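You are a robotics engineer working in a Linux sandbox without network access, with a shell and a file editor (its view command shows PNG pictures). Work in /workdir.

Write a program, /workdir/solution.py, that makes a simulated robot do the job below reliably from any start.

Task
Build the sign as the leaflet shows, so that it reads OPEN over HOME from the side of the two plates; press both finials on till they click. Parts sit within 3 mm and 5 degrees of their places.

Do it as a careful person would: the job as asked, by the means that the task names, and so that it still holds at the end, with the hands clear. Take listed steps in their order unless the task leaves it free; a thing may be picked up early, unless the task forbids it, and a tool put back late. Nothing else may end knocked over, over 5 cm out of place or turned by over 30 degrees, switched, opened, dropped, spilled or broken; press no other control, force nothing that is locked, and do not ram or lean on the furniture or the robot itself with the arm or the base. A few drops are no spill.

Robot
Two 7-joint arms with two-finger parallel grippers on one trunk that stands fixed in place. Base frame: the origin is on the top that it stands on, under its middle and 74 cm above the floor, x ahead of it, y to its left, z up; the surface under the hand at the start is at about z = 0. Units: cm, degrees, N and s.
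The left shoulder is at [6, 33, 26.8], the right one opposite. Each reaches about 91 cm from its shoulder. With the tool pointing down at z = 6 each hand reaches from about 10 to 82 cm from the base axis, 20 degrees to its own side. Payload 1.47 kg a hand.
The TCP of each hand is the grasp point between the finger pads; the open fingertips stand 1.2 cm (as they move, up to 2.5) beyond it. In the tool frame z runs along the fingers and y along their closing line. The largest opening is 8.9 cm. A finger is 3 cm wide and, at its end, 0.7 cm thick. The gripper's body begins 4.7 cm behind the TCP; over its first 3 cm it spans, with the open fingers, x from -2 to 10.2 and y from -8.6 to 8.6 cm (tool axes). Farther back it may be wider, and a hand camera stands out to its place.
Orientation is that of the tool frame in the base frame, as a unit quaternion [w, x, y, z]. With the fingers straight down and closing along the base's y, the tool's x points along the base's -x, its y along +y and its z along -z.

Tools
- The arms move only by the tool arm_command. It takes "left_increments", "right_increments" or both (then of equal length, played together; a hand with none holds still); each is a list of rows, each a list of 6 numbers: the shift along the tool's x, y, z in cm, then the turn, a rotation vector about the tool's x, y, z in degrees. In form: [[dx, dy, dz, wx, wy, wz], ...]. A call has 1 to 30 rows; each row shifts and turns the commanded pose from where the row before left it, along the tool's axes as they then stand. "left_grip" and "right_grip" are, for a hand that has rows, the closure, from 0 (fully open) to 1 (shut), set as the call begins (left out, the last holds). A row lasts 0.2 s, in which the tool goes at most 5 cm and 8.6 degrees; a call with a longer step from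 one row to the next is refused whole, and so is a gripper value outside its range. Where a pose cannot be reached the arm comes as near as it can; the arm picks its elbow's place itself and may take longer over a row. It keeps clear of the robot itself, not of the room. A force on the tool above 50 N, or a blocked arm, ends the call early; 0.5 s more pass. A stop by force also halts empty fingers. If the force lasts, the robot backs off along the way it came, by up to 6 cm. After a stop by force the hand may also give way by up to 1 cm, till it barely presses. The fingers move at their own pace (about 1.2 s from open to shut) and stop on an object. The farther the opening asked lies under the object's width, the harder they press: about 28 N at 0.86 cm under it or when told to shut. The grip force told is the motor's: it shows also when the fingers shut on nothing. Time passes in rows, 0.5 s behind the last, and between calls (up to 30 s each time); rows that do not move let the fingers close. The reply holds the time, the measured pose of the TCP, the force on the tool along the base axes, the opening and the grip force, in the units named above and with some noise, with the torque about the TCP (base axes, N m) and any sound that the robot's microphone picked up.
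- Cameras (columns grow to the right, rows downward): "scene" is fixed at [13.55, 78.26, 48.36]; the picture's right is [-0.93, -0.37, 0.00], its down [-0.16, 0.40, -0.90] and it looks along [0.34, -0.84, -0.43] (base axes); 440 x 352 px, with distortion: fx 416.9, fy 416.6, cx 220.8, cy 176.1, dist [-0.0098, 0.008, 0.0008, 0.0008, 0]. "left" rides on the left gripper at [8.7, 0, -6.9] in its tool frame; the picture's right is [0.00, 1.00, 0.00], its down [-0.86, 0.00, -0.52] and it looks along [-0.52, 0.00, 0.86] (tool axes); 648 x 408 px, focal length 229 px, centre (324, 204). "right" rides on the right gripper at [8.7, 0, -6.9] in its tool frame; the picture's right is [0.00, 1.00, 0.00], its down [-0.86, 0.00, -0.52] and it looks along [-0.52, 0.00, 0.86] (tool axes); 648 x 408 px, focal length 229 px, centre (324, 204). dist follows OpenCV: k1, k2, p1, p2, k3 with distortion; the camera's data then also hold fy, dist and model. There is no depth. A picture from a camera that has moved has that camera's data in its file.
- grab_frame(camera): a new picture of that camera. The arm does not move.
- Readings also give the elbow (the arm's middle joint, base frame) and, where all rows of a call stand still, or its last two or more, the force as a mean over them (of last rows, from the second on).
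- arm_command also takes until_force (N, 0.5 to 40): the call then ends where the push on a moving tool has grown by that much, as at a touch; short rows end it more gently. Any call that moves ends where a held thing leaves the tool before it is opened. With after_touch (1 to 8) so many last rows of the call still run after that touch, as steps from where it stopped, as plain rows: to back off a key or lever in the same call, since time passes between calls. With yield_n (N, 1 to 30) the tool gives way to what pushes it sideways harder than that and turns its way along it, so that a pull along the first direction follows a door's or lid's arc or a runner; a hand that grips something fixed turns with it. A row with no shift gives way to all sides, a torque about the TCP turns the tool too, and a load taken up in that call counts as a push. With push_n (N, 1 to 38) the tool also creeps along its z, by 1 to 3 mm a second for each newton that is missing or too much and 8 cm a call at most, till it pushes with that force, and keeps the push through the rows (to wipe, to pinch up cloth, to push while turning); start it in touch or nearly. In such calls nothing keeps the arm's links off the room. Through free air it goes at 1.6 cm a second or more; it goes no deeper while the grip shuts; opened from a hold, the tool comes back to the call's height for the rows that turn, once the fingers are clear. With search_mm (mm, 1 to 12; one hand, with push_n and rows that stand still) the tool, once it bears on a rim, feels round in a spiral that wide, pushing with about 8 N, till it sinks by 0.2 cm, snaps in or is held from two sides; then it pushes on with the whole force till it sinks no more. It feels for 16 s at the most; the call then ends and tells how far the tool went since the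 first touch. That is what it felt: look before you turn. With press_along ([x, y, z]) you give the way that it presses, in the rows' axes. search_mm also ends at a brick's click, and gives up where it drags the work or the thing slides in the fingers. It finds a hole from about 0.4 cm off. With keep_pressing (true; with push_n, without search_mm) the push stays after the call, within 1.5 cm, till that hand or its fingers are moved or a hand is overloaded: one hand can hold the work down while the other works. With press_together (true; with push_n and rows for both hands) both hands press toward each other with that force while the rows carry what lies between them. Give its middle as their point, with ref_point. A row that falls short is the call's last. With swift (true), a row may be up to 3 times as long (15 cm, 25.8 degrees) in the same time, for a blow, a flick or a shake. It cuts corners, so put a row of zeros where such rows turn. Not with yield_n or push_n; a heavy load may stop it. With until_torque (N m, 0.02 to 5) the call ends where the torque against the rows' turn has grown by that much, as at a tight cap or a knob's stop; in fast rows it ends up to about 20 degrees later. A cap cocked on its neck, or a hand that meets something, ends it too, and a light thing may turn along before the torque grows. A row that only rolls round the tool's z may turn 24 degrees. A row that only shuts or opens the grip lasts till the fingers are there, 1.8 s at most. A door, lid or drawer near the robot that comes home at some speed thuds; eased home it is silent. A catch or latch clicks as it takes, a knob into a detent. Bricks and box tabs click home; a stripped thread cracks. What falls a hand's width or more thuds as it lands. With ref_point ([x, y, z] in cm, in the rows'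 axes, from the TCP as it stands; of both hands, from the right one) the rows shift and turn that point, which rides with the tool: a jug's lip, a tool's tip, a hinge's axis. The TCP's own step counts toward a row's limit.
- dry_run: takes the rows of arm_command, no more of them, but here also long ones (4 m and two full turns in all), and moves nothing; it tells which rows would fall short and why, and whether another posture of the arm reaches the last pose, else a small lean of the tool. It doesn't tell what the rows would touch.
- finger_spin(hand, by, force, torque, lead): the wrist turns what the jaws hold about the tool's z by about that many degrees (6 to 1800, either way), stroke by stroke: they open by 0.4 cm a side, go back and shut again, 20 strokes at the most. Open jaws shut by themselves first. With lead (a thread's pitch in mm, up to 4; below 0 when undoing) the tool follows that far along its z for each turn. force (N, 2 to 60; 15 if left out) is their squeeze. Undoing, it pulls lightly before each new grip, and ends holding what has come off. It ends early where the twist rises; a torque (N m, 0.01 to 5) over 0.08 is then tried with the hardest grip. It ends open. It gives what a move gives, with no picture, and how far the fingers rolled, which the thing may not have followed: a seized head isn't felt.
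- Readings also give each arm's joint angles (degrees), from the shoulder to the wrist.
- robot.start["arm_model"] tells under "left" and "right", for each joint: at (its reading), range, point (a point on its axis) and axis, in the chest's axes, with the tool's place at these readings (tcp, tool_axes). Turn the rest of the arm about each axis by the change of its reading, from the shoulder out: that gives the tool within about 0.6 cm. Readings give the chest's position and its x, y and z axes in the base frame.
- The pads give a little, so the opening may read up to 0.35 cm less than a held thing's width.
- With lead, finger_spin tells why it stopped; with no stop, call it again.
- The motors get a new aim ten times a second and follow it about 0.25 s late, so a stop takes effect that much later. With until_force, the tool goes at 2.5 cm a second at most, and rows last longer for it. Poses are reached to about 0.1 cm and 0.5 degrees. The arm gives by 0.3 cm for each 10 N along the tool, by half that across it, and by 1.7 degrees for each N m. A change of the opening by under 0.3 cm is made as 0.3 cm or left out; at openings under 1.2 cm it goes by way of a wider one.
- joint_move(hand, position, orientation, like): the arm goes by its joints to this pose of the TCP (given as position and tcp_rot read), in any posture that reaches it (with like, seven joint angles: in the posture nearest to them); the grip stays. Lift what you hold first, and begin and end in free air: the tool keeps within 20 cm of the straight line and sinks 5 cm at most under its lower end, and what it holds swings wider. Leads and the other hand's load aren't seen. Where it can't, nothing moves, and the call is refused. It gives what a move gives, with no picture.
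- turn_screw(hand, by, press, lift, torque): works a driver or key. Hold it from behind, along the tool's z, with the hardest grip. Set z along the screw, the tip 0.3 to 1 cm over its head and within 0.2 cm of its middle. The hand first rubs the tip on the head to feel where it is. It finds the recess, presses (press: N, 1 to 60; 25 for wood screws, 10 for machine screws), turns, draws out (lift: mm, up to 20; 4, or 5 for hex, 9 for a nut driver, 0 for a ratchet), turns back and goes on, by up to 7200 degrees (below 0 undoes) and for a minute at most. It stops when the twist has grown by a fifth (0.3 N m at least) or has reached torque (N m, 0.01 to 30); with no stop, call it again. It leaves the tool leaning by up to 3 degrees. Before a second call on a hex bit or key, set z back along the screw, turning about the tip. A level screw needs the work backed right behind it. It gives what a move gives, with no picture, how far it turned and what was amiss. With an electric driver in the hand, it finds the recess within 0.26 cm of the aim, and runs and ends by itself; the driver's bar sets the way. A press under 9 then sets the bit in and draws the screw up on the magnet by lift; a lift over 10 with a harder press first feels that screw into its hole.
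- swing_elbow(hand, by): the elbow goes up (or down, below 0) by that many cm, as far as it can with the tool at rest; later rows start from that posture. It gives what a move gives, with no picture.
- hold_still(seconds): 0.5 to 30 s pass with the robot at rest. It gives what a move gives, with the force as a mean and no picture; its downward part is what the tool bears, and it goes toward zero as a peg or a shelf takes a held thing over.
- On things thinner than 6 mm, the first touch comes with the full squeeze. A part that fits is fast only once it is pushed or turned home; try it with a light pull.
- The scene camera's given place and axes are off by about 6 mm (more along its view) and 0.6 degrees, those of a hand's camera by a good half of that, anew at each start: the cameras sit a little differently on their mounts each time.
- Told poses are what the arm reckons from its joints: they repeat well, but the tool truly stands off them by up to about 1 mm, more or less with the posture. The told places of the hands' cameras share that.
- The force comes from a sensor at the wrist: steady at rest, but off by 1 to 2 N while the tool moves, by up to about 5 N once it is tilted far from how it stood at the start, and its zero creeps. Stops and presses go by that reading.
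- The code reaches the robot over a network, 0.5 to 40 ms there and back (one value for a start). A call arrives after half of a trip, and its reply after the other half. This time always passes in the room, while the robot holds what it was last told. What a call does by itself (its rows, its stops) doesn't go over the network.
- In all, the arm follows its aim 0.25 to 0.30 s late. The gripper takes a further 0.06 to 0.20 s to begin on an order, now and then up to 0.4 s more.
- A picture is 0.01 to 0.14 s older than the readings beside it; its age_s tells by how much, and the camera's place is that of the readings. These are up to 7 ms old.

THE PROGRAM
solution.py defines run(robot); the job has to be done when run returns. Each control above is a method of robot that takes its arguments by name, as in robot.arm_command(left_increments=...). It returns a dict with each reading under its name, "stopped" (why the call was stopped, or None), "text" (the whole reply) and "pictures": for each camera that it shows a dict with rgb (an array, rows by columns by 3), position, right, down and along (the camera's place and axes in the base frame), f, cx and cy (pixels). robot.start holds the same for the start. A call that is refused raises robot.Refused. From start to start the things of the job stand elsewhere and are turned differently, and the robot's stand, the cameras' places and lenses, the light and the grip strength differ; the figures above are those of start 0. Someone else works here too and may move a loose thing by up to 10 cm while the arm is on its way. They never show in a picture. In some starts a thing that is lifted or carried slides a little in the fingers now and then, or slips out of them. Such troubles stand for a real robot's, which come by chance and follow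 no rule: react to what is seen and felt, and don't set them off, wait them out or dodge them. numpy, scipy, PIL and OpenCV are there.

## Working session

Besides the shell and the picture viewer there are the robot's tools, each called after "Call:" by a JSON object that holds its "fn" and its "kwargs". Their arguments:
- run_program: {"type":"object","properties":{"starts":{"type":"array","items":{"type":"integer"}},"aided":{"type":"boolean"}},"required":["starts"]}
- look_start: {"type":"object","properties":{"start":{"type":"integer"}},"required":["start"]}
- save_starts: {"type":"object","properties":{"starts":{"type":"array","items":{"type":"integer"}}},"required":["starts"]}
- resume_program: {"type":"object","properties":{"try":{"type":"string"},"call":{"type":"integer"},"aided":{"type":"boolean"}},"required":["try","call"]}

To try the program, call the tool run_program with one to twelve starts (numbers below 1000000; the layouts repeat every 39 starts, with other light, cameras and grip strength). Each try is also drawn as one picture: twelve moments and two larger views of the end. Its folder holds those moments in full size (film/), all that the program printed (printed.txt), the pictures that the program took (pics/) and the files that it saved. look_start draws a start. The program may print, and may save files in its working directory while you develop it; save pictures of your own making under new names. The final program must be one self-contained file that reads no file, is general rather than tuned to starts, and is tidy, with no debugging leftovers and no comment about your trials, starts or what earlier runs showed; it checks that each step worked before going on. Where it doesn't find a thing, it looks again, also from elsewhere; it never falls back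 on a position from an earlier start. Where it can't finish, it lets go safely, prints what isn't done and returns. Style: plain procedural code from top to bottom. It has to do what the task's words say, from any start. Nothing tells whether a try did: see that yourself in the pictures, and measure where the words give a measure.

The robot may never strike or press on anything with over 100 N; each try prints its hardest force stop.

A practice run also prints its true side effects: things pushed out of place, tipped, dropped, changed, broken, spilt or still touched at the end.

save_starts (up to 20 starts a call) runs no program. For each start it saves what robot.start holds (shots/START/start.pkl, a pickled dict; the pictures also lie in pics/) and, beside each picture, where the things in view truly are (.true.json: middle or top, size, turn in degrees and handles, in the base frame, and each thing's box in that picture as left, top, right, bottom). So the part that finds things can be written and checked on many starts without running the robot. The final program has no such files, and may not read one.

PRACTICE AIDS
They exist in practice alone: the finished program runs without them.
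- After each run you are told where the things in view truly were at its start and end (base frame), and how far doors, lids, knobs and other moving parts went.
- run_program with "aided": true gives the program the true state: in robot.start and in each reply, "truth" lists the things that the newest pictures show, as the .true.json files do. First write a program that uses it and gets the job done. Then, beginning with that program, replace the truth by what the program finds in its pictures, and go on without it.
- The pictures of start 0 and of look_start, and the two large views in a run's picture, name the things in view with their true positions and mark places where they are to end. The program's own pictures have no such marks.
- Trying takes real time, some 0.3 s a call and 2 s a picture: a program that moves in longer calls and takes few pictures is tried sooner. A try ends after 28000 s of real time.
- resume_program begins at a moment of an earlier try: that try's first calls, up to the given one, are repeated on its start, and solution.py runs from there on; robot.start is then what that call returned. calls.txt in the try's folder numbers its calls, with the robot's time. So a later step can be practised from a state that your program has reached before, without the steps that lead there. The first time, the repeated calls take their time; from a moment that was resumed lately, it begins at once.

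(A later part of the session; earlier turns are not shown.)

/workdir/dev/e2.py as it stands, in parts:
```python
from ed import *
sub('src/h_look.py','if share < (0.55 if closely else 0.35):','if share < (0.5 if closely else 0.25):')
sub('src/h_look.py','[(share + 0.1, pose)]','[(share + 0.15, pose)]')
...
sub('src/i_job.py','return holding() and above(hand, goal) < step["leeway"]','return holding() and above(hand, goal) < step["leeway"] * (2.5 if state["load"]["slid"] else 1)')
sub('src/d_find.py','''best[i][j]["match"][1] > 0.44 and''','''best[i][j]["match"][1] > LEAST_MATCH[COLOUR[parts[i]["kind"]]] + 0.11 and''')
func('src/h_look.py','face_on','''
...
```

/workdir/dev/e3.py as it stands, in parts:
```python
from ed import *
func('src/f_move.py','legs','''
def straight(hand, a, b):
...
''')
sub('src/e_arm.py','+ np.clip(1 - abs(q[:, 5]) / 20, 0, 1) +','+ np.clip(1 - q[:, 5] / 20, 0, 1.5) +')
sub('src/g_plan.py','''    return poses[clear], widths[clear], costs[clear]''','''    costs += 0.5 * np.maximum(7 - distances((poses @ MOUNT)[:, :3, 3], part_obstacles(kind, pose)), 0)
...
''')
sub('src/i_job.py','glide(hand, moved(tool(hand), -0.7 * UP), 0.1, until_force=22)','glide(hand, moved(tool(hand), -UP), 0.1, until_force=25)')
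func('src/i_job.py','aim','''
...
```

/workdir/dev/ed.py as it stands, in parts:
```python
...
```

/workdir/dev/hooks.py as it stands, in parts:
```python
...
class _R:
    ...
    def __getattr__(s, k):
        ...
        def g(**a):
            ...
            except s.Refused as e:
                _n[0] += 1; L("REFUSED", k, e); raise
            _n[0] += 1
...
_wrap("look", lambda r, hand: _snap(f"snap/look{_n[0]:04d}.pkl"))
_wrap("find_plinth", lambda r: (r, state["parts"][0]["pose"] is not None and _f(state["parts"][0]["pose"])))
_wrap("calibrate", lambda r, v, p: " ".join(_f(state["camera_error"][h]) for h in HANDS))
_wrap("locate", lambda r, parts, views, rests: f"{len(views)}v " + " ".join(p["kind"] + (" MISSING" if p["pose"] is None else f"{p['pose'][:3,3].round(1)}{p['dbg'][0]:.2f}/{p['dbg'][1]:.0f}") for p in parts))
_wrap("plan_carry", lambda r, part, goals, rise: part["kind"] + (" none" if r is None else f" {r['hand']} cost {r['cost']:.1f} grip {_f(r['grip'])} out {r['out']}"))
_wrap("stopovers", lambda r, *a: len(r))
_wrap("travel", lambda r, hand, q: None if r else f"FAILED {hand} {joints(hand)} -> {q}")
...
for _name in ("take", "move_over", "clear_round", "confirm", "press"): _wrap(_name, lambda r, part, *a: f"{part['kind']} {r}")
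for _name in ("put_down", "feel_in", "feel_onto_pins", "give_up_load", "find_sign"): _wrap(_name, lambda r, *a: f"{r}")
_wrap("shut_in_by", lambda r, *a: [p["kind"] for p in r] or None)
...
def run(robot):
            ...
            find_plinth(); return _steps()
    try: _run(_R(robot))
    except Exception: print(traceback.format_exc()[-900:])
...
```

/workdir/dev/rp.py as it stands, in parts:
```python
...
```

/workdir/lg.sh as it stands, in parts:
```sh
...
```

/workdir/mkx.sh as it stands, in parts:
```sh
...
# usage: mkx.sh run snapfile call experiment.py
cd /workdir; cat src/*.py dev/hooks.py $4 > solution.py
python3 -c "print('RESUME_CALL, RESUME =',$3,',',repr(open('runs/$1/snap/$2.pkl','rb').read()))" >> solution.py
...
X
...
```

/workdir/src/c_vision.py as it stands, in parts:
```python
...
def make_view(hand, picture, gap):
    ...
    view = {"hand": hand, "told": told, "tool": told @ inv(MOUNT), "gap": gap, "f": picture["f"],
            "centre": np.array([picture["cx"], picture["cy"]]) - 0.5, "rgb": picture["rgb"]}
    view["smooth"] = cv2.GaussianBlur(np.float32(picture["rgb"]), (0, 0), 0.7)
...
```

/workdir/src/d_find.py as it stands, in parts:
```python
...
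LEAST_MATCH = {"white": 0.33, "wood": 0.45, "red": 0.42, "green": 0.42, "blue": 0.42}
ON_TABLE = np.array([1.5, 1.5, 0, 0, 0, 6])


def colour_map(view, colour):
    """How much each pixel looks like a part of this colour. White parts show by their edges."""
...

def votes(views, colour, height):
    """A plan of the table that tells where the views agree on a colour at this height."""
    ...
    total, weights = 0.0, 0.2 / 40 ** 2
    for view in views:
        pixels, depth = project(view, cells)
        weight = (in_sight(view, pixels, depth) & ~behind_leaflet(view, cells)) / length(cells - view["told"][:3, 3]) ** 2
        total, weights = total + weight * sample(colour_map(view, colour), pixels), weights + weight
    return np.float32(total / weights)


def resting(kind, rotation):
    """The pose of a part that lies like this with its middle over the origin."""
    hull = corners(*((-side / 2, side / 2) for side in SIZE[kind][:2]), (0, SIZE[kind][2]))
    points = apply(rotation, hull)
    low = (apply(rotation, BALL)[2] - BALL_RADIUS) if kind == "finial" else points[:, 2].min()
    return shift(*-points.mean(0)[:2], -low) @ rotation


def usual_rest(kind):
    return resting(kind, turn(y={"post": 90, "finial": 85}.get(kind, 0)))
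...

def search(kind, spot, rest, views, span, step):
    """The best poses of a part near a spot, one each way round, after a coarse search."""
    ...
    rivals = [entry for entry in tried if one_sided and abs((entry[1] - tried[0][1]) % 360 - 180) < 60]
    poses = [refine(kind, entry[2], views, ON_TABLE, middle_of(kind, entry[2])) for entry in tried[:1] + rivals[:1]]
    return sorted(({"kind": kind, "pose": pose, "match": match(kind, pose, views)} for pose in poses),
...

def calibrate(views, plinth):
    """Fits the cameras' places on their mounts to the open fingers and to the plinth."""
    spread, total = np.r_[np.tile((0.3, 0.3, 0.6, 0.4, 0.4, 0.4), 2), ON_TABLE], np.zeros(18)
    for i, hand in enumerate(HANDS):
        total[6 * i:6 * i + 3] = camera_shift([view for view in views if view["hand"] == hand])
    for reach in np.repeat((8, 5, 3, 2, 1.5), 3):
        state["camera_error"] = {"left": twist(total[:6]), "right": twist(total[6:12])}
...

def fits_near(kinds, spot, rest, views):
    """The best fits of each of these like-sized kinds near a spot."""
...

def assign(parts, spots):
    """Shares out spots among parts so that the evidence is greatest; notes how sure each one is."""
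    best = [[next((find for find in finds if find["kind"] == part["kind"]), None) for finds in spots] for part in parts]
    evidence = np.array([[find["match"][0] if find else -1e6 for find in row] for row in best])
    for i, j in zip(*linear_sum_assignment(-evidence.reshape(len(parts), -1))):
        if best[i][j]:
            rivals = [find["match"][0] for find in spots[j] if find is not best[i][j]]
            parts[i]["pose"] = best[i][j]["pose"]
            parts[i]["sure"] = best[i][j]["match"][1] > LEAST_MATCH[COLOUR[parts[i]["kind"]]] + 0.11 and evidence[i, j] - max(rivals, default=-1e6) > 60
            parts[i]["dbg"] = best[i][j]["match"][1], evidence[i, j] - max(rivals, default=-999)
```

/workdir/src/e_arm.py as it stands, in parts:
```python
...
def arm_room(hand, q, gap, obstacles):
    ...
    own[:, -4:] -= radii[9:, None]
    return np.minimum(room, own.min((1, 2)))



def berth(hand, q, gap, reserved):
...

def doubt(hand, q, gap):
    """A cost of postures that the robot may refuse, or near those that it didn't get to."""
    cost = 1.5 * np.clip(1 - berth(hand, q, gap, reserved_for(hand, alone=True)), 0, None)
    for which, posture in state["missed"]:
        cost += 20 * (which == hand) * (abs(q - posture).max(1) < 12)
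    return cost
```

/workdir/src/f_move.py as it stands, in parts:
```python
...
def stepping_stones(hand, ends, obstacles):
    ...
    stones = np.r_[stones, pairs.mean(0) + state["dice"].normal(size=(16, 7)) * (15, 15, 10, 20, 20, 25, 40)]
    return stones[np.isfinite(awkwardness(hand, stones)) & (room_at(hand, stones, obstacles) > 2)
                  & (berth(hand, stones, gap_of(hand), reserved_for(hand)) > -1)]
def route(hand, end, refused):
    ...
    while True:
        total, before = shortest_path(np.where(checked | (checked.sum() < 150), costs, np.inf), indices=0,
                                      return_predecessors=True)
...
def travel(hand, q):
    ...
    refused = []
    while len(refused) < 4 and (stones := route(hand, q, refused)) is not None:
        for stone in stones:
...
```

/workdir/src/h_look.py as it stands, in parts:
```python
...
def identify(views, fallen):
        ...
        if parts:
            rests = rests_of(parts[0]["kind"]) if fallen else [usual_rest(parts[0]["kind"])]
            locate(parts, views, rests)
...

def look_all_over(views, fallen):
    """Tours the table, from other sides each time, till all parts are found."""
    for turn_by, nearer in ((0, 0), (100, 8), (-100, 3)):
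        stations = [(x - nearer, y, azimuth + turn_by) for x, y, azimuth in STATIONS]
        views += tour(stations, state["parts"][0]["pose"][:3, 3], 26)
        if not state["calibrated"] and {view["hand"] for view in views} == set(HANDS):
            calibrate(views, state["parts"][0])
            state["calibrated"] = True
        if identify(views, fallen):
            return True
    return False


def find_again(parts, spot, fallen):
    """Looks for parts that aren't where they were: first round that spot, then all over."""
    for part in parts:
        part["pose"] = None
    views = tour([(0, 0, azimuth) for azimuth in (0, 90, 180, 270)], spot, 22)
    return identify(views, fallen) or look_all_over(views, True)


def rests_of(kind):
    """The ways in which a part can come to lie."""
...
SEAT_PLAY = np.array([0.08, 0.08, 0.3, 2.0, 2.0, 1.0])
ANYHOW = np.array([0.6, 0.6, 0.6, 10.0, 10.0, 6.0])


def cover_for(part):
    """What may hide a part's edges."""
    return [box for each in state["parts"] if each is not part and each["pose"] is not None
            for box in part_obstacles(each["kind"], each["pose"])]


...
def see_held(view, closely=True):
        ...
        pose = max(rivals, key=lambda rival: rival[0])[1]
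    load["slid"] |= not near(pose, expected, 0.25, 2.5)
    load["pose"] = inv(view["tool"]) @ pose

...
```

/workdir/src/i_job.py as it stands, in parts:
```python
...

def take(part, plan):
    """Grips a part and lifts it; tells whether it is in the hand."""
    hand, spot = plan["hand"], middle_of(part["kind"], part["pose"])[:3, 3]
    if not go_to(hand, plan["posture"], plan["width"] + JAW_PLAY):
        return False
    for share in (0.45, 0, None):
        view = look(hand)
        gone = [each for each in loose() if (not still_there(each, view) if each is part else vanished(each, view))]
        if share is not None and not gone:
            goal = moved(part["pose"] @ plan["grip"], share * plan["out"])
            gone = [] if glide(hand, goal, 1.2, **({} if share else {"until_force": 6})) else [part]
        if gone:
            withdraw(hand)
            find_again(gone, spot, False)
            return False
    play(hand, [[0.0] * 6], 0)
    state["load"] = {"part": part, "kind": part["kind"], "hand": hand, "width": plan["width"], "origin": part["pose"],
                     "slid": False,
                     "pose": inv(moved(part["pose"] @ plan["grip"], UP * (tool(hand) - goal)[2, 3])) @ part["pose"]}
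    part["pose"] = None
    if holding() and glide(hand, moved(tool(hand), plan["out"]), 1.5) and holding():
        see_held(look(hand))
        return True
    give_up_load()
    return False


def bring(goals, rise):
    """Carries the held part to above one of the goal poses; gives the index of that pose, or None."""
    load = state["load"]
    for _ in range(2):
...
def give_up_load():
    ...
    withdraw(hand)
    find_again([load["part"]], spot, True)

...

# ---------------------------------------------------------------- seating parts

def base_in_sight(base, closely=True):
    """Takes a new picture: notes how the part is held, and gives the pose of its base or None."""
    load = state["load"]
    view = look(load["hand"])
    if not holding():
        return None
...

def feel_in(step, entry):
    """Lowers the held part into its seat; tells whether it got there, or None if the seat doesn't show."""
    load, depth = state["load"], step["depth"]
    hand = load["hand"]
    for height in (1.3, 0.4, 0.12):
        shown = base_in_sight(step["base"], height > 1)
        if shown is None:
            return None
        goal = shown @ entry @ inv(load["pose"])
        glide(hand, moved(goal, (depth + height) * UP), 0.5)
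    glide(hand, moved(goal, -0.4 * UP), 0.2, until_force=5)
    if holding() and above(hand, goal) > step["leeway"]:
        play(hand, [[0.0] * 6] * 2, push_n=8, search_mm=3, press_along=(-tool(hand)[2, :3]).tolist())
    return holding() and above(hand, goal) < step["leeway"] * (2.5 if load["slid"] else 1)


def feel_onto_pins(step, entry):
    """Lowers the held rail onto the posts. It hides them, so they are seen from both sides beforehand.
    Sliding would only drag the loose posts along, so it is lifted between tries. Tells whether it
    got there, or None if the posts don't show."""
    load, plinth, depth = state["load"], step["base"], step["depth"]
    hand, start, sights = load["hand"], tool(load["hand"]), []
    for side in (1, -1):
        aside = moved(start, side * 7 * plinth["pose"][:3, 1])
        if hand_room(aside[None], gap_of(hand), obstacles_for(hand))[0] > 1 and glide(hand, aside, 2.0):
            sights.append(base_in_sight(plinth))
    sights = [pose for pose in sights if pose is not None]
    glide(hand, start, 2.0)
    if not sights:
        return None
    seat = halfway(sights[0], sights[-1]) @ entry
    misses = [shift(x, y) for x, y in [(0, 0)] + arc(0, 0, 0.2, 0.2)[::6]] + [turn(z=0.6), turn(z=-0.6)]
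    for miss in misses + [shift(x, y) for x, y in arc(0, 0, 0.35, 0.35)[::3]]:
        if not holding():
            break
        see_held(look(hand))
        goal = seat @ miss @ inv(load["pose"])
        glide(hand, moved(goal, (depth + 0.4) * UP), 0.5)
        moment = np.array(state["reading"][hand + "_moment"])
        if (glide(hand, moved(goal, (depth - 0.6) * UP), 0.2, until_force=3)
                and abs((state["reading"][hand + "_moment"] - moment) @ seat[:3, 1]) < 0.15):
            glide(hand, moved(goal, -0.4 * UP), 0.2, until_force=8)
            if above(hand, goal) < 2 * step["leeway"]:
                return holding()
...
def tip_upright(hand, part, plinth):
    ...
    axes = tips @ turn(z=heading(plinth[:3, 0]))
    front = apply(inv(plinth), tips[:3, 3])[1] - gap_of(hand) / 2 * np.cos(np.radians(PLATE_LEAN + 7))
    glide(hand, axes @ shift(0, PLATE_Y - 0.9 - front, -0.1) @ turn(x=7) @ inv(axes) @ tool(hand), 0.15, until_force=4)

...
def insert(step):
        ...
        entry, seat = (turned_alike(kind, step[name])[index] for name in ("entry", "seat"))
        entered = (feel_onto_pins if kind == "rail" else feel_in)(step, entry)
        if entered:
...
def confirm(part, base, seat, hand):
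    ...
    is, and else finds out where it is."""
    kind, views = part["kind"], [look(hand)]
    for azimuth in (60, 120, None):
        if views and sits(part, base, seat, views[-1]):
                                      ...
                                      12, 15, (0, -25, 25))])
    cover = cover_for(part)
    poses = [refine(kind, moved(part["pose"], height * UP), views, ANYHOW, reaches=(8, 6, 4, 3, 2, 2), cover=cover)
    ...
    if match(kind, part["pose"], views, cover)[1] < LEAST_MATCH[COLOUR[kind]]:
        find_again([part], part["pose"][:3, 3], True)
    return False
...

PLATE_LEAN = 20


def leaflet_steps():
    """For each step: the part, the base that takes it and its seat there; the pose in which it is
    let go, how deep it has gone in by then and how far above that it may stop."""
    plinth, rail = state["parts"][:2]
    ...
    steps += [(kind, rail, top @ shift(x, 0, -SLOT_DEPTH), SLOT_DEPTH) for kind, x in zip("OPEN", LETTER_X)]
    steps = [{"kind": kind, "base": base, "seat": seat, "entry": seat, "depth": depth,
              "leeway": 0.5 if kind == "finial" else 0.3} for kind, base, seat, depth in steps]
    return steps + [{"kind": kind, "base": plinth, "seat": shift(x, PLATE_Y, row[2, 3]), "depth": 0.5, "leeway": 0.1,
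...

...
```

```bash
cd /workdir && cp -r src src_bak4 && cat > dev/e4.py <<'EOF'
from ed import *
func('src/f_move.py','follow','''
def trace(hand, q):
    """Leads the tool by rows along the path that a line in joint space gives it."""
    poses = chain(hand, np.linspace(joints(hand), q, int(abs(q - joints(hand)).max() / 6) + 2))[2]
    play(hand, [row for a, b in zip(poses, poses[1:]) for row in rows_between(a, b, 4.0)])
    state["aimed"][hand] = poses[-1]


def follow(hand, q):
    """Goes to a posture along the straight line in joint space, in legs as long as the robot takes.
    Tells whether it arrived, or gives None if a move was stopped."""
    for _ in range(7):
        start = joints(hand)
        legs = [start + share * (q - start) for share in (1, 0.6, 0.35, 0.2, 0.1, 0.05)]
        legs = [leg for leg in legs if straight(hand, start, leg)]
        leg = next((leg for leg in legs[:3] if joint_move(hand, leg)), None)
        if leg is None:
            trace(hand, leg := legs[0])
        if state["reading"]["stopped"]:
            return None
        points, _, poses = chain(hand, [q, leg, joints(hand)])
        if length(points[1] - points[2]).max() > 9 or not near(poses[1], poses[2], 2, 6):
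            return False
        if near(poses[0], poses[1], 0.01, 0.1):
            return True
    return False
''')
sub('src/f_move.py','checked.sum() < 150','checked.sum() < 400')
sub('src/f_move.py','''    return stones[np.isfinite(awk''','''    stones = stones[~np.tril(abs(stones[:, None] - stones).max(2) < 5, -1).any(1)]
    return stones[np.isfinite(awk''')
sub('src/f_move.py','while len(refused) < 4 and','while len(refused) < 3 and')
func('src/e_arm.py','doubt','''
def doubt(hand, q, gap):
    """A cost of postures that the robot may refuse, or with the wrist where it didn't get to."""
    cost = 2 * np.clip(1 - berth(hand, q, gap, reserved_for(hand, alone=True)), 0, None)
    for which, posture in state["missed"]:
        cost += 20 * (which == hand) * (length(chain(hand, q)[0][:, 4] - chain(hand, posture)[0][0, 4]) < 4.5)
    return cost
''')
sub('src/e_arm.py','''    return np.minimum(room, own.min((1, 2)))


''','''    return np.minimum(room, own.min((1, 2)))

''')
func('src/i_job.py','take','''
def take(part, plan):
    """Grips a part and lifts it; tells whether it is in the hand."""
    hand, spot = plan["hand"], middle_of(part["kind"], part["pose"])[:3, 3]
    if not go_to(hand, plan["posture"], plan["width"] + JAW_PLAY):
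        return False
    for share in (0.45, 0, None):
        view = look(hand)
        gone = [each for each in loose() if (not still_there(each, view) if each is part else vanished(each, view))]
        if share is not None and not gone:
            goal = moved(part["pose"] @ plan["grip"], share * plan["out"])
            glide(hand, goal, 1.2, **({} if share else {"until_force": 6}))
            if not near(tool(hand), goal, 0.7, 3):
                state["missed"].append((hand, plan["posture"]))
                gone = [part]
        if gone:
            withdraw(hand)
            find_again(gone, spot, False)
            return False
    play(hand, [[0.0] * 6], 0)
    short = (inv(goal) @ tool(hand))[:3, 3] * (1, 0, 1)
    state["load"] = {"part": part, "kind": part["kind"], "hand": hand, "width": plan["width"], "origin": part["pose"],
                     "pose": inv(plan["grip"] @ shift(*short))}
    part["pose"] = None
    if holding() and glide(hand, moved(tool(hand), plan["out"]), 1.5) and holding():
        see_held(look(hand))
        return True
    give_up_load()
    return False
''')
sub('src/h_look.py','''    load["slid"] |= not near(pose, expected, 0.25, 2.5)
''','')
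func('src/i_job.py','feel_in','''
def feel_in(step, entry):
    """Lowers the held part into its seat; tells whether it got there, or None if the seat doesn't show."""
    load, depth = state["load"], step["depth"]
    hand = load["hand"]
    for height in (1.3, 0.4, 0.12):
        shown = base_in_sight(step["base"], height > 1)
        if shown is None:
            return None
        goal = shown @ entry @ inv(load["pose"])
        glide(hand, moved(goal, (depth + height) * UP), 0.5, until_force=5)
    glide(hand, moved(goal, -0.4 * UP), 0.2, until_force=5)
    if load["kind"] != "finial" and note_touch(above(hand, goal) - depth):
        return False
    if holding() and above(hand, goal) > LEEWAY:
        play(hand, [[0.0] * 6] * 2, push_n=8, search_mm=3, press_along=(-tool(hand)[2, :3]).tolist())
    return holding() and above(hand, goal) < LEEWAY


def note_touch(early):
    """A slide along the line of sight hardly shows in a picture, but the held part then meets a rim
    this much early or late. Tells whether its place in the hand was corrected for that."""
    load = state["load"]
    pose = tool(load["hand"])
    sight = unit(apply(load["pose"], (0, 0, FOOT)) - MOUNT[:3, 3])
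    slid = 0.2 < abs(early) < 0.8 and sight @ pose[2, :3] < -0.45
    if slid:
        load["pose"] = moved(load["pose"], -early * sight / (sight @ pose[2, :3]))
    return slid


def feel_into_groove(step, entry):
    """Lowers one end of the held plate into its slot, slides it up to the end of the slot and lowers
    the other end. Tells whether it got there, or None if the slot doesn't show."""
    load = state["load"]
    hand, end = load["hand"], shift(SIZE[load["kind"]][0] / 2)
    level = inv(step["entry"]) @ entry
    rolled = end @ turn(y=np.degrees(0.4 / end[0, 3])) @ inv(end) @ level
    for height in (1.8, 1.0):
        shown = base_in_sight(step["base"], height > 1)
        if shown is None:
            return None
        place, grip = shown @ step["entry"], inv(load["pose"])
        glide(hand, moved(place @ shift(-0.45) @ rolled @ grip, height * UP), 0.5)
    start = moved(place @ shift(-0.45) @ rolled @ grip, 0.1 * UP)
    if not glide(hand, start, 0.2, until_force=4):
        return False
    glide(hand, moved(start, 0.8 * place[:3, 0]), 0.05, until_force=3)
    along = shift((tool(hand) - start)[:3, 3] @ place[:3, 0] - 0.45)
    glide(hand, moved(place @ along @ level @ grip, 0.1 * UP), 0.1, until_force=4)
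    wedged = shown @ shift(0, -0.18, -0.12) @ step["entry"] @ along @ turn(x=-4) @ level @ grip
    glide(hand, moved(wedged, -0.1 * UP), 0.05, until_force=6)
    return holding() and above(hand, wedged) < 0.2
''')
sub('src/i_job.py','''if above(hand, goal) < 2 * step["leeway"]:''','''if above(hand, goal) < LEEWAY:''')
sub('src/i_job.py','''        entered = (feel_onto_pins if kind == "rail" else feel_in)(step, entry)''','''        entered = (feel_onto_pins if kind == "rail" else feel_into_groove if kind in PLATE_X else feel_in)(step, entry)''')
sub('src/i_job.py','''    steps = [{"kind": kind, "base": base, "seat": seat, "entry": seat, "depth": depth,
              "leeway": 0.5 if kind == "finial" else 0.3} for kind, base, seat, depth in steps]''','''    steps = [{"kind": kind, "base": base, "seat": seat, "entry": seat, "depth": depth} for kind, base, seat, depth in steps]''')
sub('src/i_job.py',''' "depth": 0.5, "leeway": 0.1,''',''' "depth": 0.5,''')
sub('src/i_job.py','''let go, how deep it has gone in by then and how far above that it may stop."""''','''let go and how deep it has gone in by then."""''')
sub('src/i_job.py','''PLATE_LEAN = 20


''','')
sub('src/i_job.py','''# ---------------------------------------------------------------- seating parts
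''','''# ---------------------------------------------------------------- seating parts

# A part may stop this far above its seat and drop the rest of the way. A plate goes in leaning, which
# keeps the hand off the rail.
LEEWAY, PLATE_LEAN = 0.7, 20

''')
sub('src/i_job.py','''    front = apply(inv(plinth), tips[:3, 3])[1] - gap_of(hand) / 2 * np.cos(np.radians(PLATE_LEAN + 7))
    glide(hand, axes @ shift(0, PLATE_Y - 0.9 - front, -0.1) @ turn(x=7) @ inv(axes) @ tool(hand), 0.15, until_force=4)''','''    front = apply(inv(plinth), tips[:3, 3])[1] - gap_of(hand) / 2 * np.cos(np.radians(PLATE_LEAN + 7))
    glide(hand, axes @ shift(0, PLATE_Y - 0.9 - front, -0.1) @ turn(x=11) @ inv(axes) @ tool(hand), 0.1, until_force=4)''')
sub('src/i_job.py','''    kind, views = part["kind"], [look(hand)]
''','''    kind = part["kind"]
    views = [] if kind in GLYPHS else [look(hand)]
''')
sub('dev/hooks.py','"feel_onto_pins",','"feel_onto_pins", "feel_into_groove", "note_touch",')
sub('dev/hooks.py','_wrap("stopovers"','_wrap("trace", lambda r, hand, q: f"{hand} {q} -> {joints(hand)}")\n_wrap("stopovers"')
EOF
cd dev && python3 e4.py && cat > x1.py <<'EOF'
def experiment():
    steps = leaflet_steps(); step = steps[13]; part, hand = state["load"]["part"], state["load"]["hand"]
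    glide(hand, moved(tool(hand), 2 * UP), 1.0)
    seat = insert(step)
    print(confirm(part, step["base"], seat, hand), _build(steps[14]))
EOF
cd .. && ./mkx.sh 026_start67 look0396 396 dev/x1.py
```

```text
(no output)
```

Call:
{"fn": "resume_program", "kwargs": {"try": "026_start67", "call": 395, "aided": true}}

```text
start 67: the program ran to its end; ended at 758 s after 43 calls; force stops 0; side effects: none; picture: runs/028_start67/film.png
truly, at the start (base frame, cm): sign plinth middle [36.9, -36.0, 1.5], turned -92.0 degrees; letter rail middle [24.8, -34.4, 1.1], turned -91.0 degrees; block letter middle [31.7, -2.9, 3.4], turned 104.0 degrees; block letter middle [23.8, -9.0, 3.4], turned -59.0 degrees; block letter middle [13.0, -13.0, 3.4], turned -62.0 degrees; block letter middle [37.0, -6.8, 3.4], turned 79.0 degrees; block letter middle [37.9, 4.4, 3.4], turned -123.0 degrees; block letter middle [46.3, -4.7, 3.4], turned 11.0 degrees; block letter middle [17.4, -22.2, 3.4], turned -71.0 degrees; block letter middle [50.5, -13.9, 3.4], turned 38.0 degrees; sign post middle [40.9, -64.6, 0.9], turned 86.0 degrees; sign post middle [55.6, -59.4, 0.9], turned 78.0 degrees; day plate middle [14.4, -57.0, 1.8], turned 105.0 degrees; time plate middle [50.0, -42.0, 1.8], turned 99.0 degrees; ball finial middle [27.1, -55.0, 1.3], turned 97.0 degrees; ball finial middle [32.7, -60.2, 1.3], turned -43.0 degrees
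truly, at the end (base frame, cm): sign plinth middle [36.9, -36.0, 1.5], turned -92.0 degrees; letter rail middle [38.5, -36.1, 11.9], turned -92.0 degrees; block letter middle [38.7, -26.7, 4.8], turned -92.0 degrees; block letter middle [38.5, -32.9, 4.8], turned 88.0 degrees; block letter middle [38.4, -39.1, 4.8], turned 88.0 degrees; block letter middle [38.2, -45.3, 4.8], turned -92.0 degrees; block letter middle [38.2, -45.4, 14.8], turned 88.0 degrees; block letter middle [38.4, -39.1, 14.8], turned 88.0 degrees; block letter middle [38.6, -32.9, 14.8], turned 88.0 degrees; block letter middle [38.8, -26.7, 14.8], turned 88.0 degrees; sign post middle [38.0, -51.0, 7.9], turned 179.0 degrees; sign post middle [38.9, -21.0, 7.9], turned -92.0 degrees; day plate middle [33.3, -31.4, 3.2], turned -92.0 degrees; time plate middle [33.0, -42.8, 3.2], turned 88.0 degrees; ball finial middle [38.9, -21.0, 14.8], turned 104.0 degrees; ball finial middle [38.0, -51.0, 14.8], turned -47.0 degrees
True True
```

```bash
cd /workdir; ./lg.sh 028_start67 170 | grep -v -E "see_sign|still_there" | sed 's/\[\] {.*//'
```

```text
399 t698 see_held 0.55 moved [ 0.02 0. -0.02][-0.1 0.2 0.1] d[0.15 0.05 0.04] yaw -91.0 tilt 21
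401 t700 see_held 0.60 moved [ 0. 0. -0.][ 0. -0. 0.] d[ 0.12 -0.01 0.04] yaw -90.0 tilt 21
403 t701 arm_command r {'until_force': 4} stop: None [31.64, -30.87, 8.41] F [0.2, -0.5, 0.0] gap 1.61 
404 t702 arm_command r {'until_force': 3} stop:  touch [31.68, -31.45, 8.43] F [0.3, 0.9, -0.3] gap 1.61 
405 t706 arm_command r {'until_force': 4} stop: None [31.77, -31.04, 8.07] F [0.2, -0.7, -0.3] gap 1.61 
406 t710 above [ 0.02 0.02 -0.07]
406 t710 feel_into_groove True
408 t711 arm_command r {'until_force': 4} stop: None [32.44, -31.05, 7.53] F [-0.4, 0.1, 0.5] gap 2.2 
410 t714 sits True day 0.80 [-0.02 -0. 0.06][ 1.9 0. -0. ] d[ 0.09 -0.11 0. ] yaw -92.0 tilt 0
410 t714 confirm day True
410 t714 plan_carry time right cost 3.3 grip [-0.18 0. 5.31][ -0. 165. 0.] out [0. 0. 8.]
422 t733 see_held 0.68 moved [-0.04 -0. 0.05][-0.1 0.1 -0. ] d[ 0.02 -0.09 0.02] yaw 99.0 tilt 1
422 t733 take time True
428 t742 see_held 0.73 moved [-0.01 0. 0.01][-0.1 -0.1 0. ] d[ 0.02 -0.06 0.05] yaw 89.0 tilt 19
430 t744 see_held 0.70 moved [-0. 0. -0.][-0. -0. 0.] d[ 0.08 -0.04 -0.03] yaw 91.0 tilt 20
432 t745 arm_command r {'until_force': 4} stop: None [31.36, -43.19, 8.16] F [0.3, -0.4, -0.4] gap 1.61 
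433 t747 arm_command r {'until_force': 3} stop:  touch [31.35, -43.56, 8.14] F [0.0, 0.6, -0.1] gap 1.61 
434 t750 arm_command r {'until_force': 4} stop: None [31.47, -42.92, 7.87] F [-0.1, 0.5, -0.7] gap 1.61 
435 t752 arm_command r {'until_force': 6} stop:  touch [31.61, -42.92, 7.8] F [0.2, 0.0, 0.0] gap 1.61 
435 t754 above [-0.02 0.01 0.07]
435 t754 feel_into_groove True
437 t755 arm_command r {'until_force': 4} stop: None [31.96, -42.96, 7.48] F [0.2, -0.4, 0.0] gap 2.2 
439 t758 sits True time 0.72 [-0. 0.01 0.04][-1.3 -0.1 -0.3] d[0.08 0.13 0. ] yaw 88.0 tilt 0
439 t758 confirm time True
439 t758 END
```

```bash
cd /workdir && ls runs/026_start61/pics | head -8; cat > dev/e5.py <<'EOF'
from ed import *
sub('src/d_find.py','''def calibrate(views, plinth):
    """Fits the cameras' places on their mounts to the open fingers and to the plinth."""
    spread, total = np.r_[np.tile((0.3, 0.3, 0.6, 0.4, 0.4, 0.4), 2), ON_TABLE], np.zeros(18)
    for i, hand in enumerate(HANDS):
        total[6 * i:6 * i + 3] = camera_shift([view for view in views if view["hand"] == hand])
''','''def calibrate(views):
    """Fits the cameras' places on their mounts to the open fingers and to the plinth."""
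    spread, total = np.r_[np.tile((0.3, 0.3, 0.6, 0.4, 0.4, 0.4), 2), ON_TABLE], np.zeros(18)
    for i, hand in enumerate(HANDS):
        total[6 * i:6 * i + 3] = camera_shift([view for view in views if view["hand"] == hand])
        state["camera_error"][hand] = twist(total[6 * i:6 * i + 6])
    plinth = state["parts"][0]
    find_sign(nearest_views(views, plinth["pose"][:3, 3] + 3 * UP, 6))
''')
sub('src/d_find.py','''    for view in views:
        mask_gripper(view)
''','''    for view in views:
        mask_gripper(view)
    leaflet, share = find_leaflet(views, plinth["pose"])
    if share > LEAST_MATCH["white"]:
        state["leaflet"] = leaflet
''')
func('src/h_look.py','find_plinth','''
def find_plinth(views):
    """Finds the plinth and the leaflet behind it, in these views or else in more from high above."""
    for y in (0, -35, 30, None):
        pose = best_plinth(views)
        if pose is not None:
            leaflet, share = find_leaflet(views, pose)
            if share > LEAST_MATCH["white"]:
                state["parts"][0]["pose"], state["leaflet"] = pose, leaflet
                return True
        if y is not None:
            views += visit([viewpoint(np.array([32.0, y, 0]), 0, 32, 0, (0, -30, 30))])
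    return False
''')
func('src/h_look.py','look_all_over','''
def look_all_over(views, fallen):
    """Tours the table, from other sides each time, till all parts are found."""
    for turn_by, nearer in ((100, 8), (-100, 3)):
        stations = [(x - nearer, y, azimuth + turn_by) for x, y, azimuth in STATIONS]
        views += tour(stations, state["parts"][0]["pose"][:3, 3], 26)
        if identify(views, fallen):
            return True
    return False


def survey():
    """Finds all that belongs to the job; tells whether at least the plinth shows."""
    views = [make_view(hand, state["reading"]["pictures"][hand], gap_of(hand)) for hand in HANDS]
    if not find_plinth(views):
        return False
    views += tour(STATIONS, state["parts"][0]["pose"][:3, 3], 26)
    calibrate(views)
    if not identify(views, False):
        look_all_over(views, False)
    return True
''')
sub('src/i_job.py','''    if find_plinth():
        look_all_over([], False)
''','''    if survey():
''')
sub('src/i_job.py',' calibrated=False,','')
s=open('/workdir/dev/hooks.py').read()
i=s.index('def run(robot):'); j=s.index('    try: _run(_R(robot))')
s=s[:i]+'''def run(robot):
    global leaflet_steps, survey
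    if RESUME:
        _steps = leaflet_steps
        def leaflet_steps():
            if _n[0] == 0:
                old = pickle.loads(RESUME); _n[0] = RESUME_CALL
                state.update({k: v for k, v in old.items() if k != "reading"})
            return _steps()
        survey = lambda: True
'''+s[j:]
s=s.replace('_wrap("find_plinth", lambda r:','_wrap("find_plinth", lambda r, v:').replace('_wrap("calibrate", lambda r, v, p:','_wrap("calibrate", lambda r, v: _f(state["parts"][0]["pose"]) +')
s=s.replace('''                _n[0] += 1; L("REFUSED", k, e); raise''','''                L("REFUSED", k, e); raise''')
open('/workdir/dev/hooks.py','w').write(s)
EOF
cd dev && python3 e5.py && cat >> rp.py <<'EOF'
def start_views(run):
    out=[]
    for h in HANDS:
        f=f'/workdir/runs/{run}/pics/000_{h}.json'; p=json.load(open(f)); p['rgb']=cv2.imread(f[:-4]+'png')[:,:,::-1].copy(); out.append(make_view(h,p,8.88))
    return out
EOF
cat > t44.py <<'EOF'
from rp import *
for R in sys.argv[1:]:
    V=[replay(R,n) for n in looks(R)[:12]]; S=start_views(R); P0=state['parts'][0]['pose']; res=[]
    for drop in (None,'left'):
        state['camera_error']={h:np.eye(4) for h in HANDS}; state['parts'][0]['pose']=P0
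        calibrate(S+[v for v in V if v['hand']!=drop]); res.append(dict(state['camera_error']))
        if not drop: print(R,[v['hand'][0] for v in V].count('l'),P0[:2,3].round(1),state['parts'][0]['pose'][:2,3].round(2),state['leaflet'][:2,3].round(1),end=' ')
    d=inv(res[0]['left'])@res[1]['left']; print(res[0]['left'][:3,3].round(2),'d',d[:3,3].round(2),rotvec(d).round(2))
EOF
export OMP_NUM_THREADS=1 OPENBLAS_NUM_THREADS=1; python3 t44.py 026_start6{0,1,2,3} > /tmp/a & python3 t44.py 026_start6{4,5,6,7} > /tmp/b; wait; cat /tmp/a /tmp/b
```

```text
000_left.json
000_left.png
000_right.json
000_right.png
000_scene.json
000_scene.png
005_right.json
005_right.png
026_start60 0 [ 38.8 -42.7] [ 39.   -43.01] [ 55.5 -40.7] [ 0.27  0.39 -0.58] d [-0. -0.  0.] [-0.  0.  0.]
026_start61 0 [ 29.4 -42.7] [ 29.88 -41.26] [ 45.6 -38.6] [ 0.08  0.31 -0.35] d [-0. -0.  0.] [ 0.  0. -0.]
026_start62 6 [35.8  2.4] [35.68  2.51] [50.8  0.3] [ 0.01 -0.15  0.01] d [-0.01  0.01 -0.  ] [ 0.08  0.03 -0.02]
026_start63 6 [35.7  2.3] [35.71  2.94] [50.6  1.4] [ 0.37 -0.08  0.31] d [-0.02  0.01 -0.03] [-0.12  0.27  0.28]
026_start64 5 [ 38.9 -14.2] [ 38.39 -14.36] [ 56.7 -15.2] [-0.17 -0.3  -0.33] d [-0.09  0.06 -0.02] [ 0.38  0.29 -0.27]
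026_start65 6 [37.9 -3.9] [38.53 -3.79] [55.5 -3.9] [ 0.09  0.28 -0.32] d [-0.02  0.03  0.01] [ 0.24  0.01 -0.18]
026_start66 6 [39.4 -2.4] [39.46 -2.35] [55.4 -0.9] [ 0.01 -0.19  0.06] d [ 0.04 -0.01  0.01] [-0.1  -0.19  0.04]
026_start67 1 [ 37. -36.] [ 36.77 -35.94] [ 56.2 -29.7] [ 0.    0.15 -0.42] d [ 0. -0.  0.] [ 0. -0. -0.]
```

```bash
cd /workdir && python3 - <<'EOF'
import glob,re
import numpy as np
L={};S={};T={}
for f in sorted(glob.glob('runs/0[12]*/log.txt')):
    if 'start60' in f or 'start61' in f: continue
    t=open(f).read()
    for l in t.split('\n'):
        if ' locate ' in l and int(l.split()[0])<60:
            for k,s,m in re.findall(r'(\w+)\[[^\]]*\]([\d.]+)/(-?\d+)',l): L.setdefault('letter' if len(k)==1 else k,[]).append(float(s))
        m=re.search(r'still_there True (\w+) ([\d.]+)',l)
        if m: S.setdefault('letter' if len(m[1])==1 else m[1],[]).append(float(m[2]))
        m=re.search(r'sits True (\w+) ([\d.]+)',l)
        if m: T.setdefault('letter' if len(m[1])==1 else m[1],[]).append(float(m[2]))
for n,D in (('locate',L),('still',S),('sits',T)):
    for k,v in D.items(): print(n,k,len(v),sorted(v)[:7],np.median(v))
EOF
grep -h "LOST" -A3 runs/0[12]*/log.txt | grep -c locate; for R in 019_start51 026_start65 026_start66 026_start61; do grep -E "LOST|find_again" runs/$R/log.txt | cut -c1-100 | head -8; done
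```

```text
locate rail 22 [0.86, 0.86, 0.87, 0.88, 0.89, 0.91, 0.91] 0.92
locate day 22 [0.8, 0.83, 0.83, 0.84, 0.85, 0.85, 0.85] 0.87
locate time 22 [0.57, 0.59, 0.69, 0.71, 0.72, 0.73, 0.73] 0.76
locate post 44 [0.71, 0.71, 0.73, 0.73, 0.74, 0.75, 0.76] 0.78
locate finial 48 [0.46, 0.49, 0.49, 0.5, 0.53, 0.54, 0.55] 0.675
locate letter 212 [0.41, 0.41, 0.41, 0.41, 0.42, 0.42, 0.43] 0.58
still letter 354 [0.47, 0.53, 0.53, 0.53, 0.54, 0.55, 0.55] 0.71
still post 221 [0.64, 0.64, 0.65, 0.67, 0.68, 0.69, 0.71] 0.8
still rail 191 [0.73, 0.75, 0.76, 0.76, 0.77, 0.77, 0.78] 0.92
still finial 77 [0.6, 0.63, 0.64, 0.64, 0.64, 0.64, 0.65] 0.73
still day 23 [0.74, 0.79, 0.81, 0.81, 0.81, 0.81, 0.82] 0.84
still time 20 [0.67, 0.75, 0.76, 0.76, 0.77, 0.77, 0.77] 0.775
sits day 6 [0.74, 0.76, 0.76, 0.77, 0.8, 0.81] 0.765
sits time 5 [0.72, 0.77, 0.8, 0.8, 0.81] 0.8
sits letter 99 [0.51, 0.62, 0.65, 0.66, 0.66, 0.67, 0.67] 0.77
sits post 28 [0.69, 0.72, 0.72, 0.73, 0.73, 0.74, 0.74] 0.815
sits rail 12 [0.84, 0.87, 0.87, 0.88, 0.89, 0.89, 0.9] 0.895
sits finial 17 [0.6, 0.62, 0.65, 0.69, 0.7, 0.72, 0.73] 0.77
7
42 t93 c39 holding LOST H gap 0.0 at [46.87 19.74 30.4 ]
42 t93 c39 holding LOST H gap 0.0 at [46.87 19.74 30.4 ]
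42 t93 c39 holding LOST H gap 0.0 at [46.87 19.74 30.4 ]
62 t141 c65 find_again ['H'] True near [46.87 19.74 30.4 ] fallen True
177 t323 c113 holding LOST post gap 0.0 at [ 38.33 -30.65  11.28]
177 t323 c113 holding LOST post gap 0.0 at [ 38.33 -30.65  11.28]
177 t323 c113 holding LOST post gap 0.0 at [ 38.33 -30.65  11.28]
188 t337 c118 find_again ['post'] True near [ 38.33 -30.65  11.28] fallen True
293 t526 c167 find_again ['finial'] True near [ 29.43 -27.07   1.3 ] fallen False
454 t791 c202 holding LOST N gap 0.0 at [42.75 28.23 14.17]
454 t791 c202 holding LOST N gap 0.0 at [42.75 28.23 14.17]
470 t830 c238 find_again ['N'] True near [42.75 28.23 14.17] fallen True
353 t599 c196 holding LOST P gap 0.0 at [24.73 23.93 14.51]
353 t599 c196 holding LOST P gap 0.0 at [24.73 23.93 14.51]
368 t624 c214 find_again ['P'] True near [24.73 23.93 14.51] fallen True
```

```bash
cd /workdir && python3 - <<'EOF'
import glob,re
out=[]
for f in sorted(glob.glob('runs/0[12]*/log.txt')):
    if 'start60' in f or 'start61' in f: continue
    for l in open(f).read().split('\n'):
        m=re.search(r' locate (\d+)v',l)
        if m and int(m[1]) not in (12,4):
            out+=[(float(s),k) for k,s,m in re.findall(r'(\w+)\[[^\]]*\]([\d.]+)/(-?\d+)',l) if len(k)==1 or k=='finial']
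print(len(out),sorted(out)[:24])
EOF
cat > dev/e6.py <<'EOF'
from ed import *
sub('src/d_find.py','''ON_TABLE = np.array([1.5, 1.5, 0, 0, 0, 6])
''','''ON_TABLE = np.array([1.5, 1.5, 0, 0, 0, 6])
ANYHOW = np.array([0.6, 0.6, 0.6, 10.0, 10.0, 6.0])
AS_LAID, FALLEN, PROPPED = range(3)
''')
sub('src/h_look.py','''ANYHOW = np.array([0.6, 0.6, 0.6, 10.0, 10.0, 6.0])
''','')
sub('src/d_find.py','''def votes(''','''def unexplained(view):
    """A copy of a view without the leaflet's print and the edges of the parts whose places are known."""
    camera, (rows, columns) = camera_of(view), view["free"].shape
    pixels = np.stack(np.meshgrid(np.arange(1.5, columns, 4), np.arange(1.5, rows, 4)), -1)
    rays = np.dstack([(pixels - view["centre"]) / view["f"], np.ones(pixels.shape[:2])]) @ camera[:3, :3].T
    ends = camera[:3, 3] + rays * camera[2, 3] / np.maximum(-rays[..., 2:], 0.05)
    keep = cv2.erode(cv2.resize(np.uint8(~behind_leaflet(view, ends)), (columns, rows)), np.ones((5, 5)))
    for part in known():
        points, directions = seen_outline(view, part["kind"], part["pose"])
        strokes, depth = project(view, points[:, None] + directions[:, None] * [[-0.3], [0.3]])
        cv2.polylines(keep, list(np.int32(np.round(strokes[depth.min(1) > 3]))), False, 0, 4)
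    fine = view["fine"] * keep[..., None]
    return {**view, "fine": fine, "coarse": cv2.GaussianBlur(fine, (0, 0), 1.5), "colours": {}}


def votes(''')
func('src/d_find.py','colour_map','''
def known():
    return [part for part in state["parts"] if part["pose"] is not None]


def colour_map(view, colour):
    """How much each pixel looks like a part of this colour. White parts show by their edges."""
    if colour not in view["colours"]:
        view["colours"][colour] = likeness(view, colour)
    return view["colours"][colour]
''')
sub('src/c_vision.py','''"rgb": picture["rgb"]}''','''"rgb": picture["rgb"], "colours": {}}''')
func('src/d_find.py','resting','''
def resting(kind, rotation):
    """The pose of a part that lies like this with its middle over the origin."""
    low = apply(rotation, edges_of(kind)[:, 0] if kind in GLYPHS else part_points(kind))[:, 2].min()
    if kind == "finial":
        low = min(apply(rotation, BALL)[2] - BALL_RADIUS, 0 if rotation[2, 2] > 0.9 else np.inf)
    return shift(*-apply(rotation, UP * SIZE[kind][2] / 2)[:2], -low) @ rotation
''')
func('src/d_find.py','usual_rest','''
def rests_of(kind, manner=FALLEN):
    """The ways in which a part can lie: as the kit is laid out, on any face, or else on the plinth
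    or propped up by something."""
    if kind in ("post", "finial"):
        faces = [turn(y=90 if kind == "post" else 85), np.eye(4)]
        slants = [turn(y=angle) for angle in (45, 60, 75, 105, 120, 135) if kind == "post"]
    else:
        flat = 91.7 if kind in GLYPHS else 90
        faces = [np.eye(4), turn(x=flat), turn(x=-flat), turn(y=90), turn(y=-90), turn(x=180)][:3 if kind == "rail" else 6]
        slants = [rotation for angle in range(0, 360, 18) if angle % 90
                  for rotation in (turn(x=angle), turn(y=angle), turn(x=90) @ turn(z=angle) @ turn(y=90 * 0))]
    rests = [resting(kind, rotation) for rotation in faces]
    if manner == PROPPED:
        return [shift(z=SIZE["plinth"][2]) @ rest for rest in rests] + [resting(kind, rotation) for rotation in slants]
    return rests if manner == FALLEN else rests[:1]
'''.replace(''' turn(x=90) @ turn(z=angle) @ turn(y=90 * 0))]''',''' turn(y=angle) @ turn(x=90))]'''))
sub('src/d_find.py','def search(kind, spot, rest, views, span, step):','def search(kind, spot, rest, views, span, step, spread=ON_TABLE):')
sub('src/d_find.py','refine(kind, entry[2], views, ON_TABLE, middle_of','refine(kind, entry[2], views, spread, middle_of')
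func('src/d_find.py','fits_near','''
def fits_near(kinds, spot, rest, views, spread):
    """The best fits of each of these like-sized kinds near a spot."""
    views = nearest_views(views, middle_of(kinds[0], spot @ rest)[:3, 3], 5)
    if not views:
        return []
    first = search(kinds[0], spot, rest, views[:4], 3.0, 0.5)[0]
    if first["match"][1] < 0.6 * LEAST_MATCH[COLOUR[kinds[0]]]:
        return []
    finds = [find for kind in kinds for find in search(kind, first["pose"] @ inv(rest), rest, views, 1.8, 0.36, spread)]
    return [find for find in finds if find["match"][1] > LEAST_MATCH[COLOUR[find["kind"]]]
            and tint(find["kind"], find["pose"], views) > 0.4]
''')
func('src/d_find.py','locate','''
def locate(parts, views, manner):
    """Looks for parts that are alike in colour and size, and sets their poses."""
    kinds = sorted({part["kind"] for part in parts})
    white, views = kinds[0] in GLYPHS, [unexplained(view) for view in views]
    taken = robot_obstacles() + room_obstacles()[:2] + cover_for(None)
    plans, kept = {}, []
    for rest in rests_of(kinds[0], manner):
        level = 3 * (apply(rest, part_points(kinds[0]))[:, 2].min() > 2)
        if level not in plans:
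            plan = plans[level] = votes(views, COLOUR[kinds[0]], level + (1.8 if white else 1.3))
            plan[distances(np.dstack([GROUND, np.full(plan.shape, level + 1.3)]), taken) < (1.2 if white else 0.2)] = 0
            plan[(GROUND[..., 0] < -3) | (abs(GROUND[..., 1] - state["leaflet"][1, 3] - 2) > 50)] = 0
        for spot in likely_spots(plans[level], kinds[0], rest, len(parts) + ((22, 4, 1) if white else (2, 2, 1))[manner]):
            sure = [finds[0] for finds in kept if finds[0]["match"][1] > 0.48]
            if white and manner == AS_LAID and (len(sure) >= len(parts) or any(
                    length(spot[:3, 3] - find["pose"][:3, 3]) < 3.2 for find in sure)):
                continue
            finds = [find for find in fits_near(kinds, spot, rest, views, ANYHOW if manner == PROPPED else ON_TABLE)
                     if not any(overlap(find, part) for part in known())]
            if finds:
                kept = best_apart(kept + [sorted(finds, key=lambda find: -find["match"][0])])
    assign(parts, kept[:len(parts)])
''')
func('src/d_find.py','assign','''
def assign(parts, spots):
    """Shares out spots among parts so that the evidence is greatest. Notes for each how much better
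    than the least it matches, and by how much it leads its rivals."""
    best = [[next((find for find in finds if find["kind"] == part["kind"]), None) for finds in spots] for part in parts]
    evidence = np.array([[find["match"][0] if find else -1e6 for find in row] for row in best])
    for i, j in zip(*linear_sum_assignment(-evidence.reshape(len(parts), -1))):
        if best[i][j]:
            rivals = [find["match"][0] for find in spots[j] if find is not best[i][j]]
            parts[i].update(pose=best[i][j]["pose"], lead=evidence[i, j] - max(rivals, default=-999),
                            excess=best[i][j]["match"][1] - LEAST_MATCH[COLOUR[parts[i]["kind"]]])
''')
func('src/h_look.py','identify','''
def identify(views, manner):
    """Finds the lost parts in these views; those that are in doubt get a closer look."""
    for kinds in GROUPS:
        for closely in (False, True):
            parts = [part for part in lost() if part["kind"] in kinds]
            if parts:
                locate(parts, views, manner)
            doubtful = [part for part in parts if part["pose"] is not None and (
                part["excess"] < (0.04, 0.12, 0.1)[manner] if closely else part["excess"] < 0.11 or part["lead"] < 60 or manner)]
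            if not closely:
                views += visit([close_up(part) for part in doubtful])
            for part in doubtful:
                part["pose"] = None
            if not doubtful:
                break
    for part in loose():
        y = middle_of(part["kind"], part["pose"])[1, 3] - state["leaflet"][1, 3]
        state["sides"] = min(state["sides"][0], y - 7), max(state["sides"][1], y + 5)
        if manner != AS_LAID and part["kind"] in PLATE_X and print_side(part, views) < -0.04:
            part["pose"] = part["pose"] @ shift(z=SIZE[part["kind"]][2]) @ turn(x=180)
    return not lost()


def print_side(plate, views):
    """How much lighter a plate's faces are near its top edge, where its words are, than near the other."""
    (width, depth, height), pose = SIZE[plate["kind"]], plate["pose"]
    total, weights = 0.0, 0.2 / 30 ** 2
    for view in nearest_views(views, middle_of(plate["kind"], pose)[:3, 3], 6):
        eye = apply(inv(pose), camera_of(view)[:3, 3])
        points = apply(pose, corners(np.linspace(-0.3, 0.3, 30) * width, (np.sign(eye[1]) * depth / 2,), np.linspace(0.4, height - 0.4, 10)))
        pixels, distance = project(view, points)
        if (in_sight(view, pixels, distance) & ~hidden(points, camera_of(view)[:3, 3], cover_for(plate) + [TABLE])).all():
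            lower, upper = sample(view["smooth"], pixels).min(1).reshape(30, 2, 5).mean((0, 2)) + 10
            weight = max(abs(unit(eye)[1]) - 0.3, 0) / length(eye) ** 2
            total, weights = total + weight * np.log(upper / lower), weights + weight
    return total / weights
''')
sub('src/h_look.py','''def look_all_over(views, fallen):''','''def look_all_over(views, manner):''')
sub('src/h_look.py','''        if identify(views, fallen):
            return True
    return False''','''        if identify(views, manner) or manner == FALLEN and identify(views, PROPPED):
            return True
    return False''')
sub('src/h_look.py','''    if not identify(views, False):
        look_all_over(views, False)''','''    if not identify(views, AS_LAID):
        look_all_over(views, AS_LAID)''')
func('src/h_look.py','find_again','''
def find_again(parts, spot, manner):
    """Looks for parts that aren't where they were, and for any that went with them: first round
    that spot, then all over."""
    for part in parts:
        part["pose"] = None
    views = tour([(0, 0, azimuth) for azimuth in (0, 90, 180, 270)], spot, 22)
    for part in loose():
        shares = [refit(part, view)[1] for view in views if shows_well(view, part, 42)]
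        if shares and np.mean(shares) < 1:
            part["pose"] = None
    return any(identify(views, each) for each in range(manner, PROPPED + 1)) or look_all_over(views, FALLEN)
''')
func('src/h_look.py','rests_of','')
func('src/h_look.py','vanished','''
def shows_well(view, part, distance):
    """Whether most of a part's place is in a view, within this distance."""
    kind, pose, eye = part["kind"], part["pose"], camera_of(view)[:3, 3]
    points = seen_outline(view, kind, pose, cover_for(part) + robot_obstacles())[0]
    return (length(pose[:3, 3] - eye) < distance
            and in_sight(view, *project(view, points)).sum() > 0.7 * len(outline(kind, apply(inv(pose), eye))[0]))


def vanished(part, view):
    return shows_well(view, part, 28) and refit(part, view)[1] < 0.6
''')
func('src/h_look.py','cover_for','''
def cover_for(part):
    """What may hide a part's edges."""
    return [box for each in known() if each is not part for box in part_obstacles(each["kind"], each["pose"])]
''')
sub('src/i_job.py','find_again(gone, spot, False)','find_again(gone, spot, AS_LAID)')
sub('src/i_job.py','find_again([load["part"]], spot, True)','find_again([load["part"]], spot, FALLEN)')
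sub('src/i_job.py','find_again([part], part["pose"][:3, 3], True)','find_again([part], part["pose"][:3, 3], FALLEN)')
sub('src/i_job.py','look_all_over([], True)','look_all_over([], FALLEN)')
sub('dev/hooks.py',"{p['dbg'][0]:.2f}/{p['dbg'][1]:.0f}","{rotvec(p['pose']).round(0) if rests else ''}{p['excess'] + LEAST_MATCH[COLOUR[p['kind']]]:.2f}/{p['lead']:.0f}")
sub('dev/hooks.py','f"{len(views)}v "','f"{len(views)}v m{rests} "')
EOF
cd dev && python3 e6.py; grep -n "usual_rest" ../src/*.py ../dev/t20.py | cut -c1-140
```

```text
76 [(0.37, 'H'), (0.41, 'E'), (0.41, 'M'), (0.41, 'N'), (0.43, 'O'), (0.46, 'E'), (0.46, 'N'), (0.49, 'N'), (0.49, 'N'), (0.49, 'finial'), (0.5, 'M'), (0.5, 'finial'), (0.51, 'H'), (0.51, 'M'), (0.52, 'N'), (0.52, 'O'), (0.53, 'M'), (0.53, 'N'), (0.54, 'N'), (0.54, 'O'), (0.55, 'H'), (0.55, 'N'), (0.55, 'O'), (0.55, 'finial')]
../src/g_plan.py:147:        places += [shift(*cell[:2]) @ turn(z=yaw) @ usual_rest(part["kind"]) for yaw in range(0, 360, 30)]
../src/g_plan.py:154:    places, rest = open_places(part), usual_rest(part["kind"])
```

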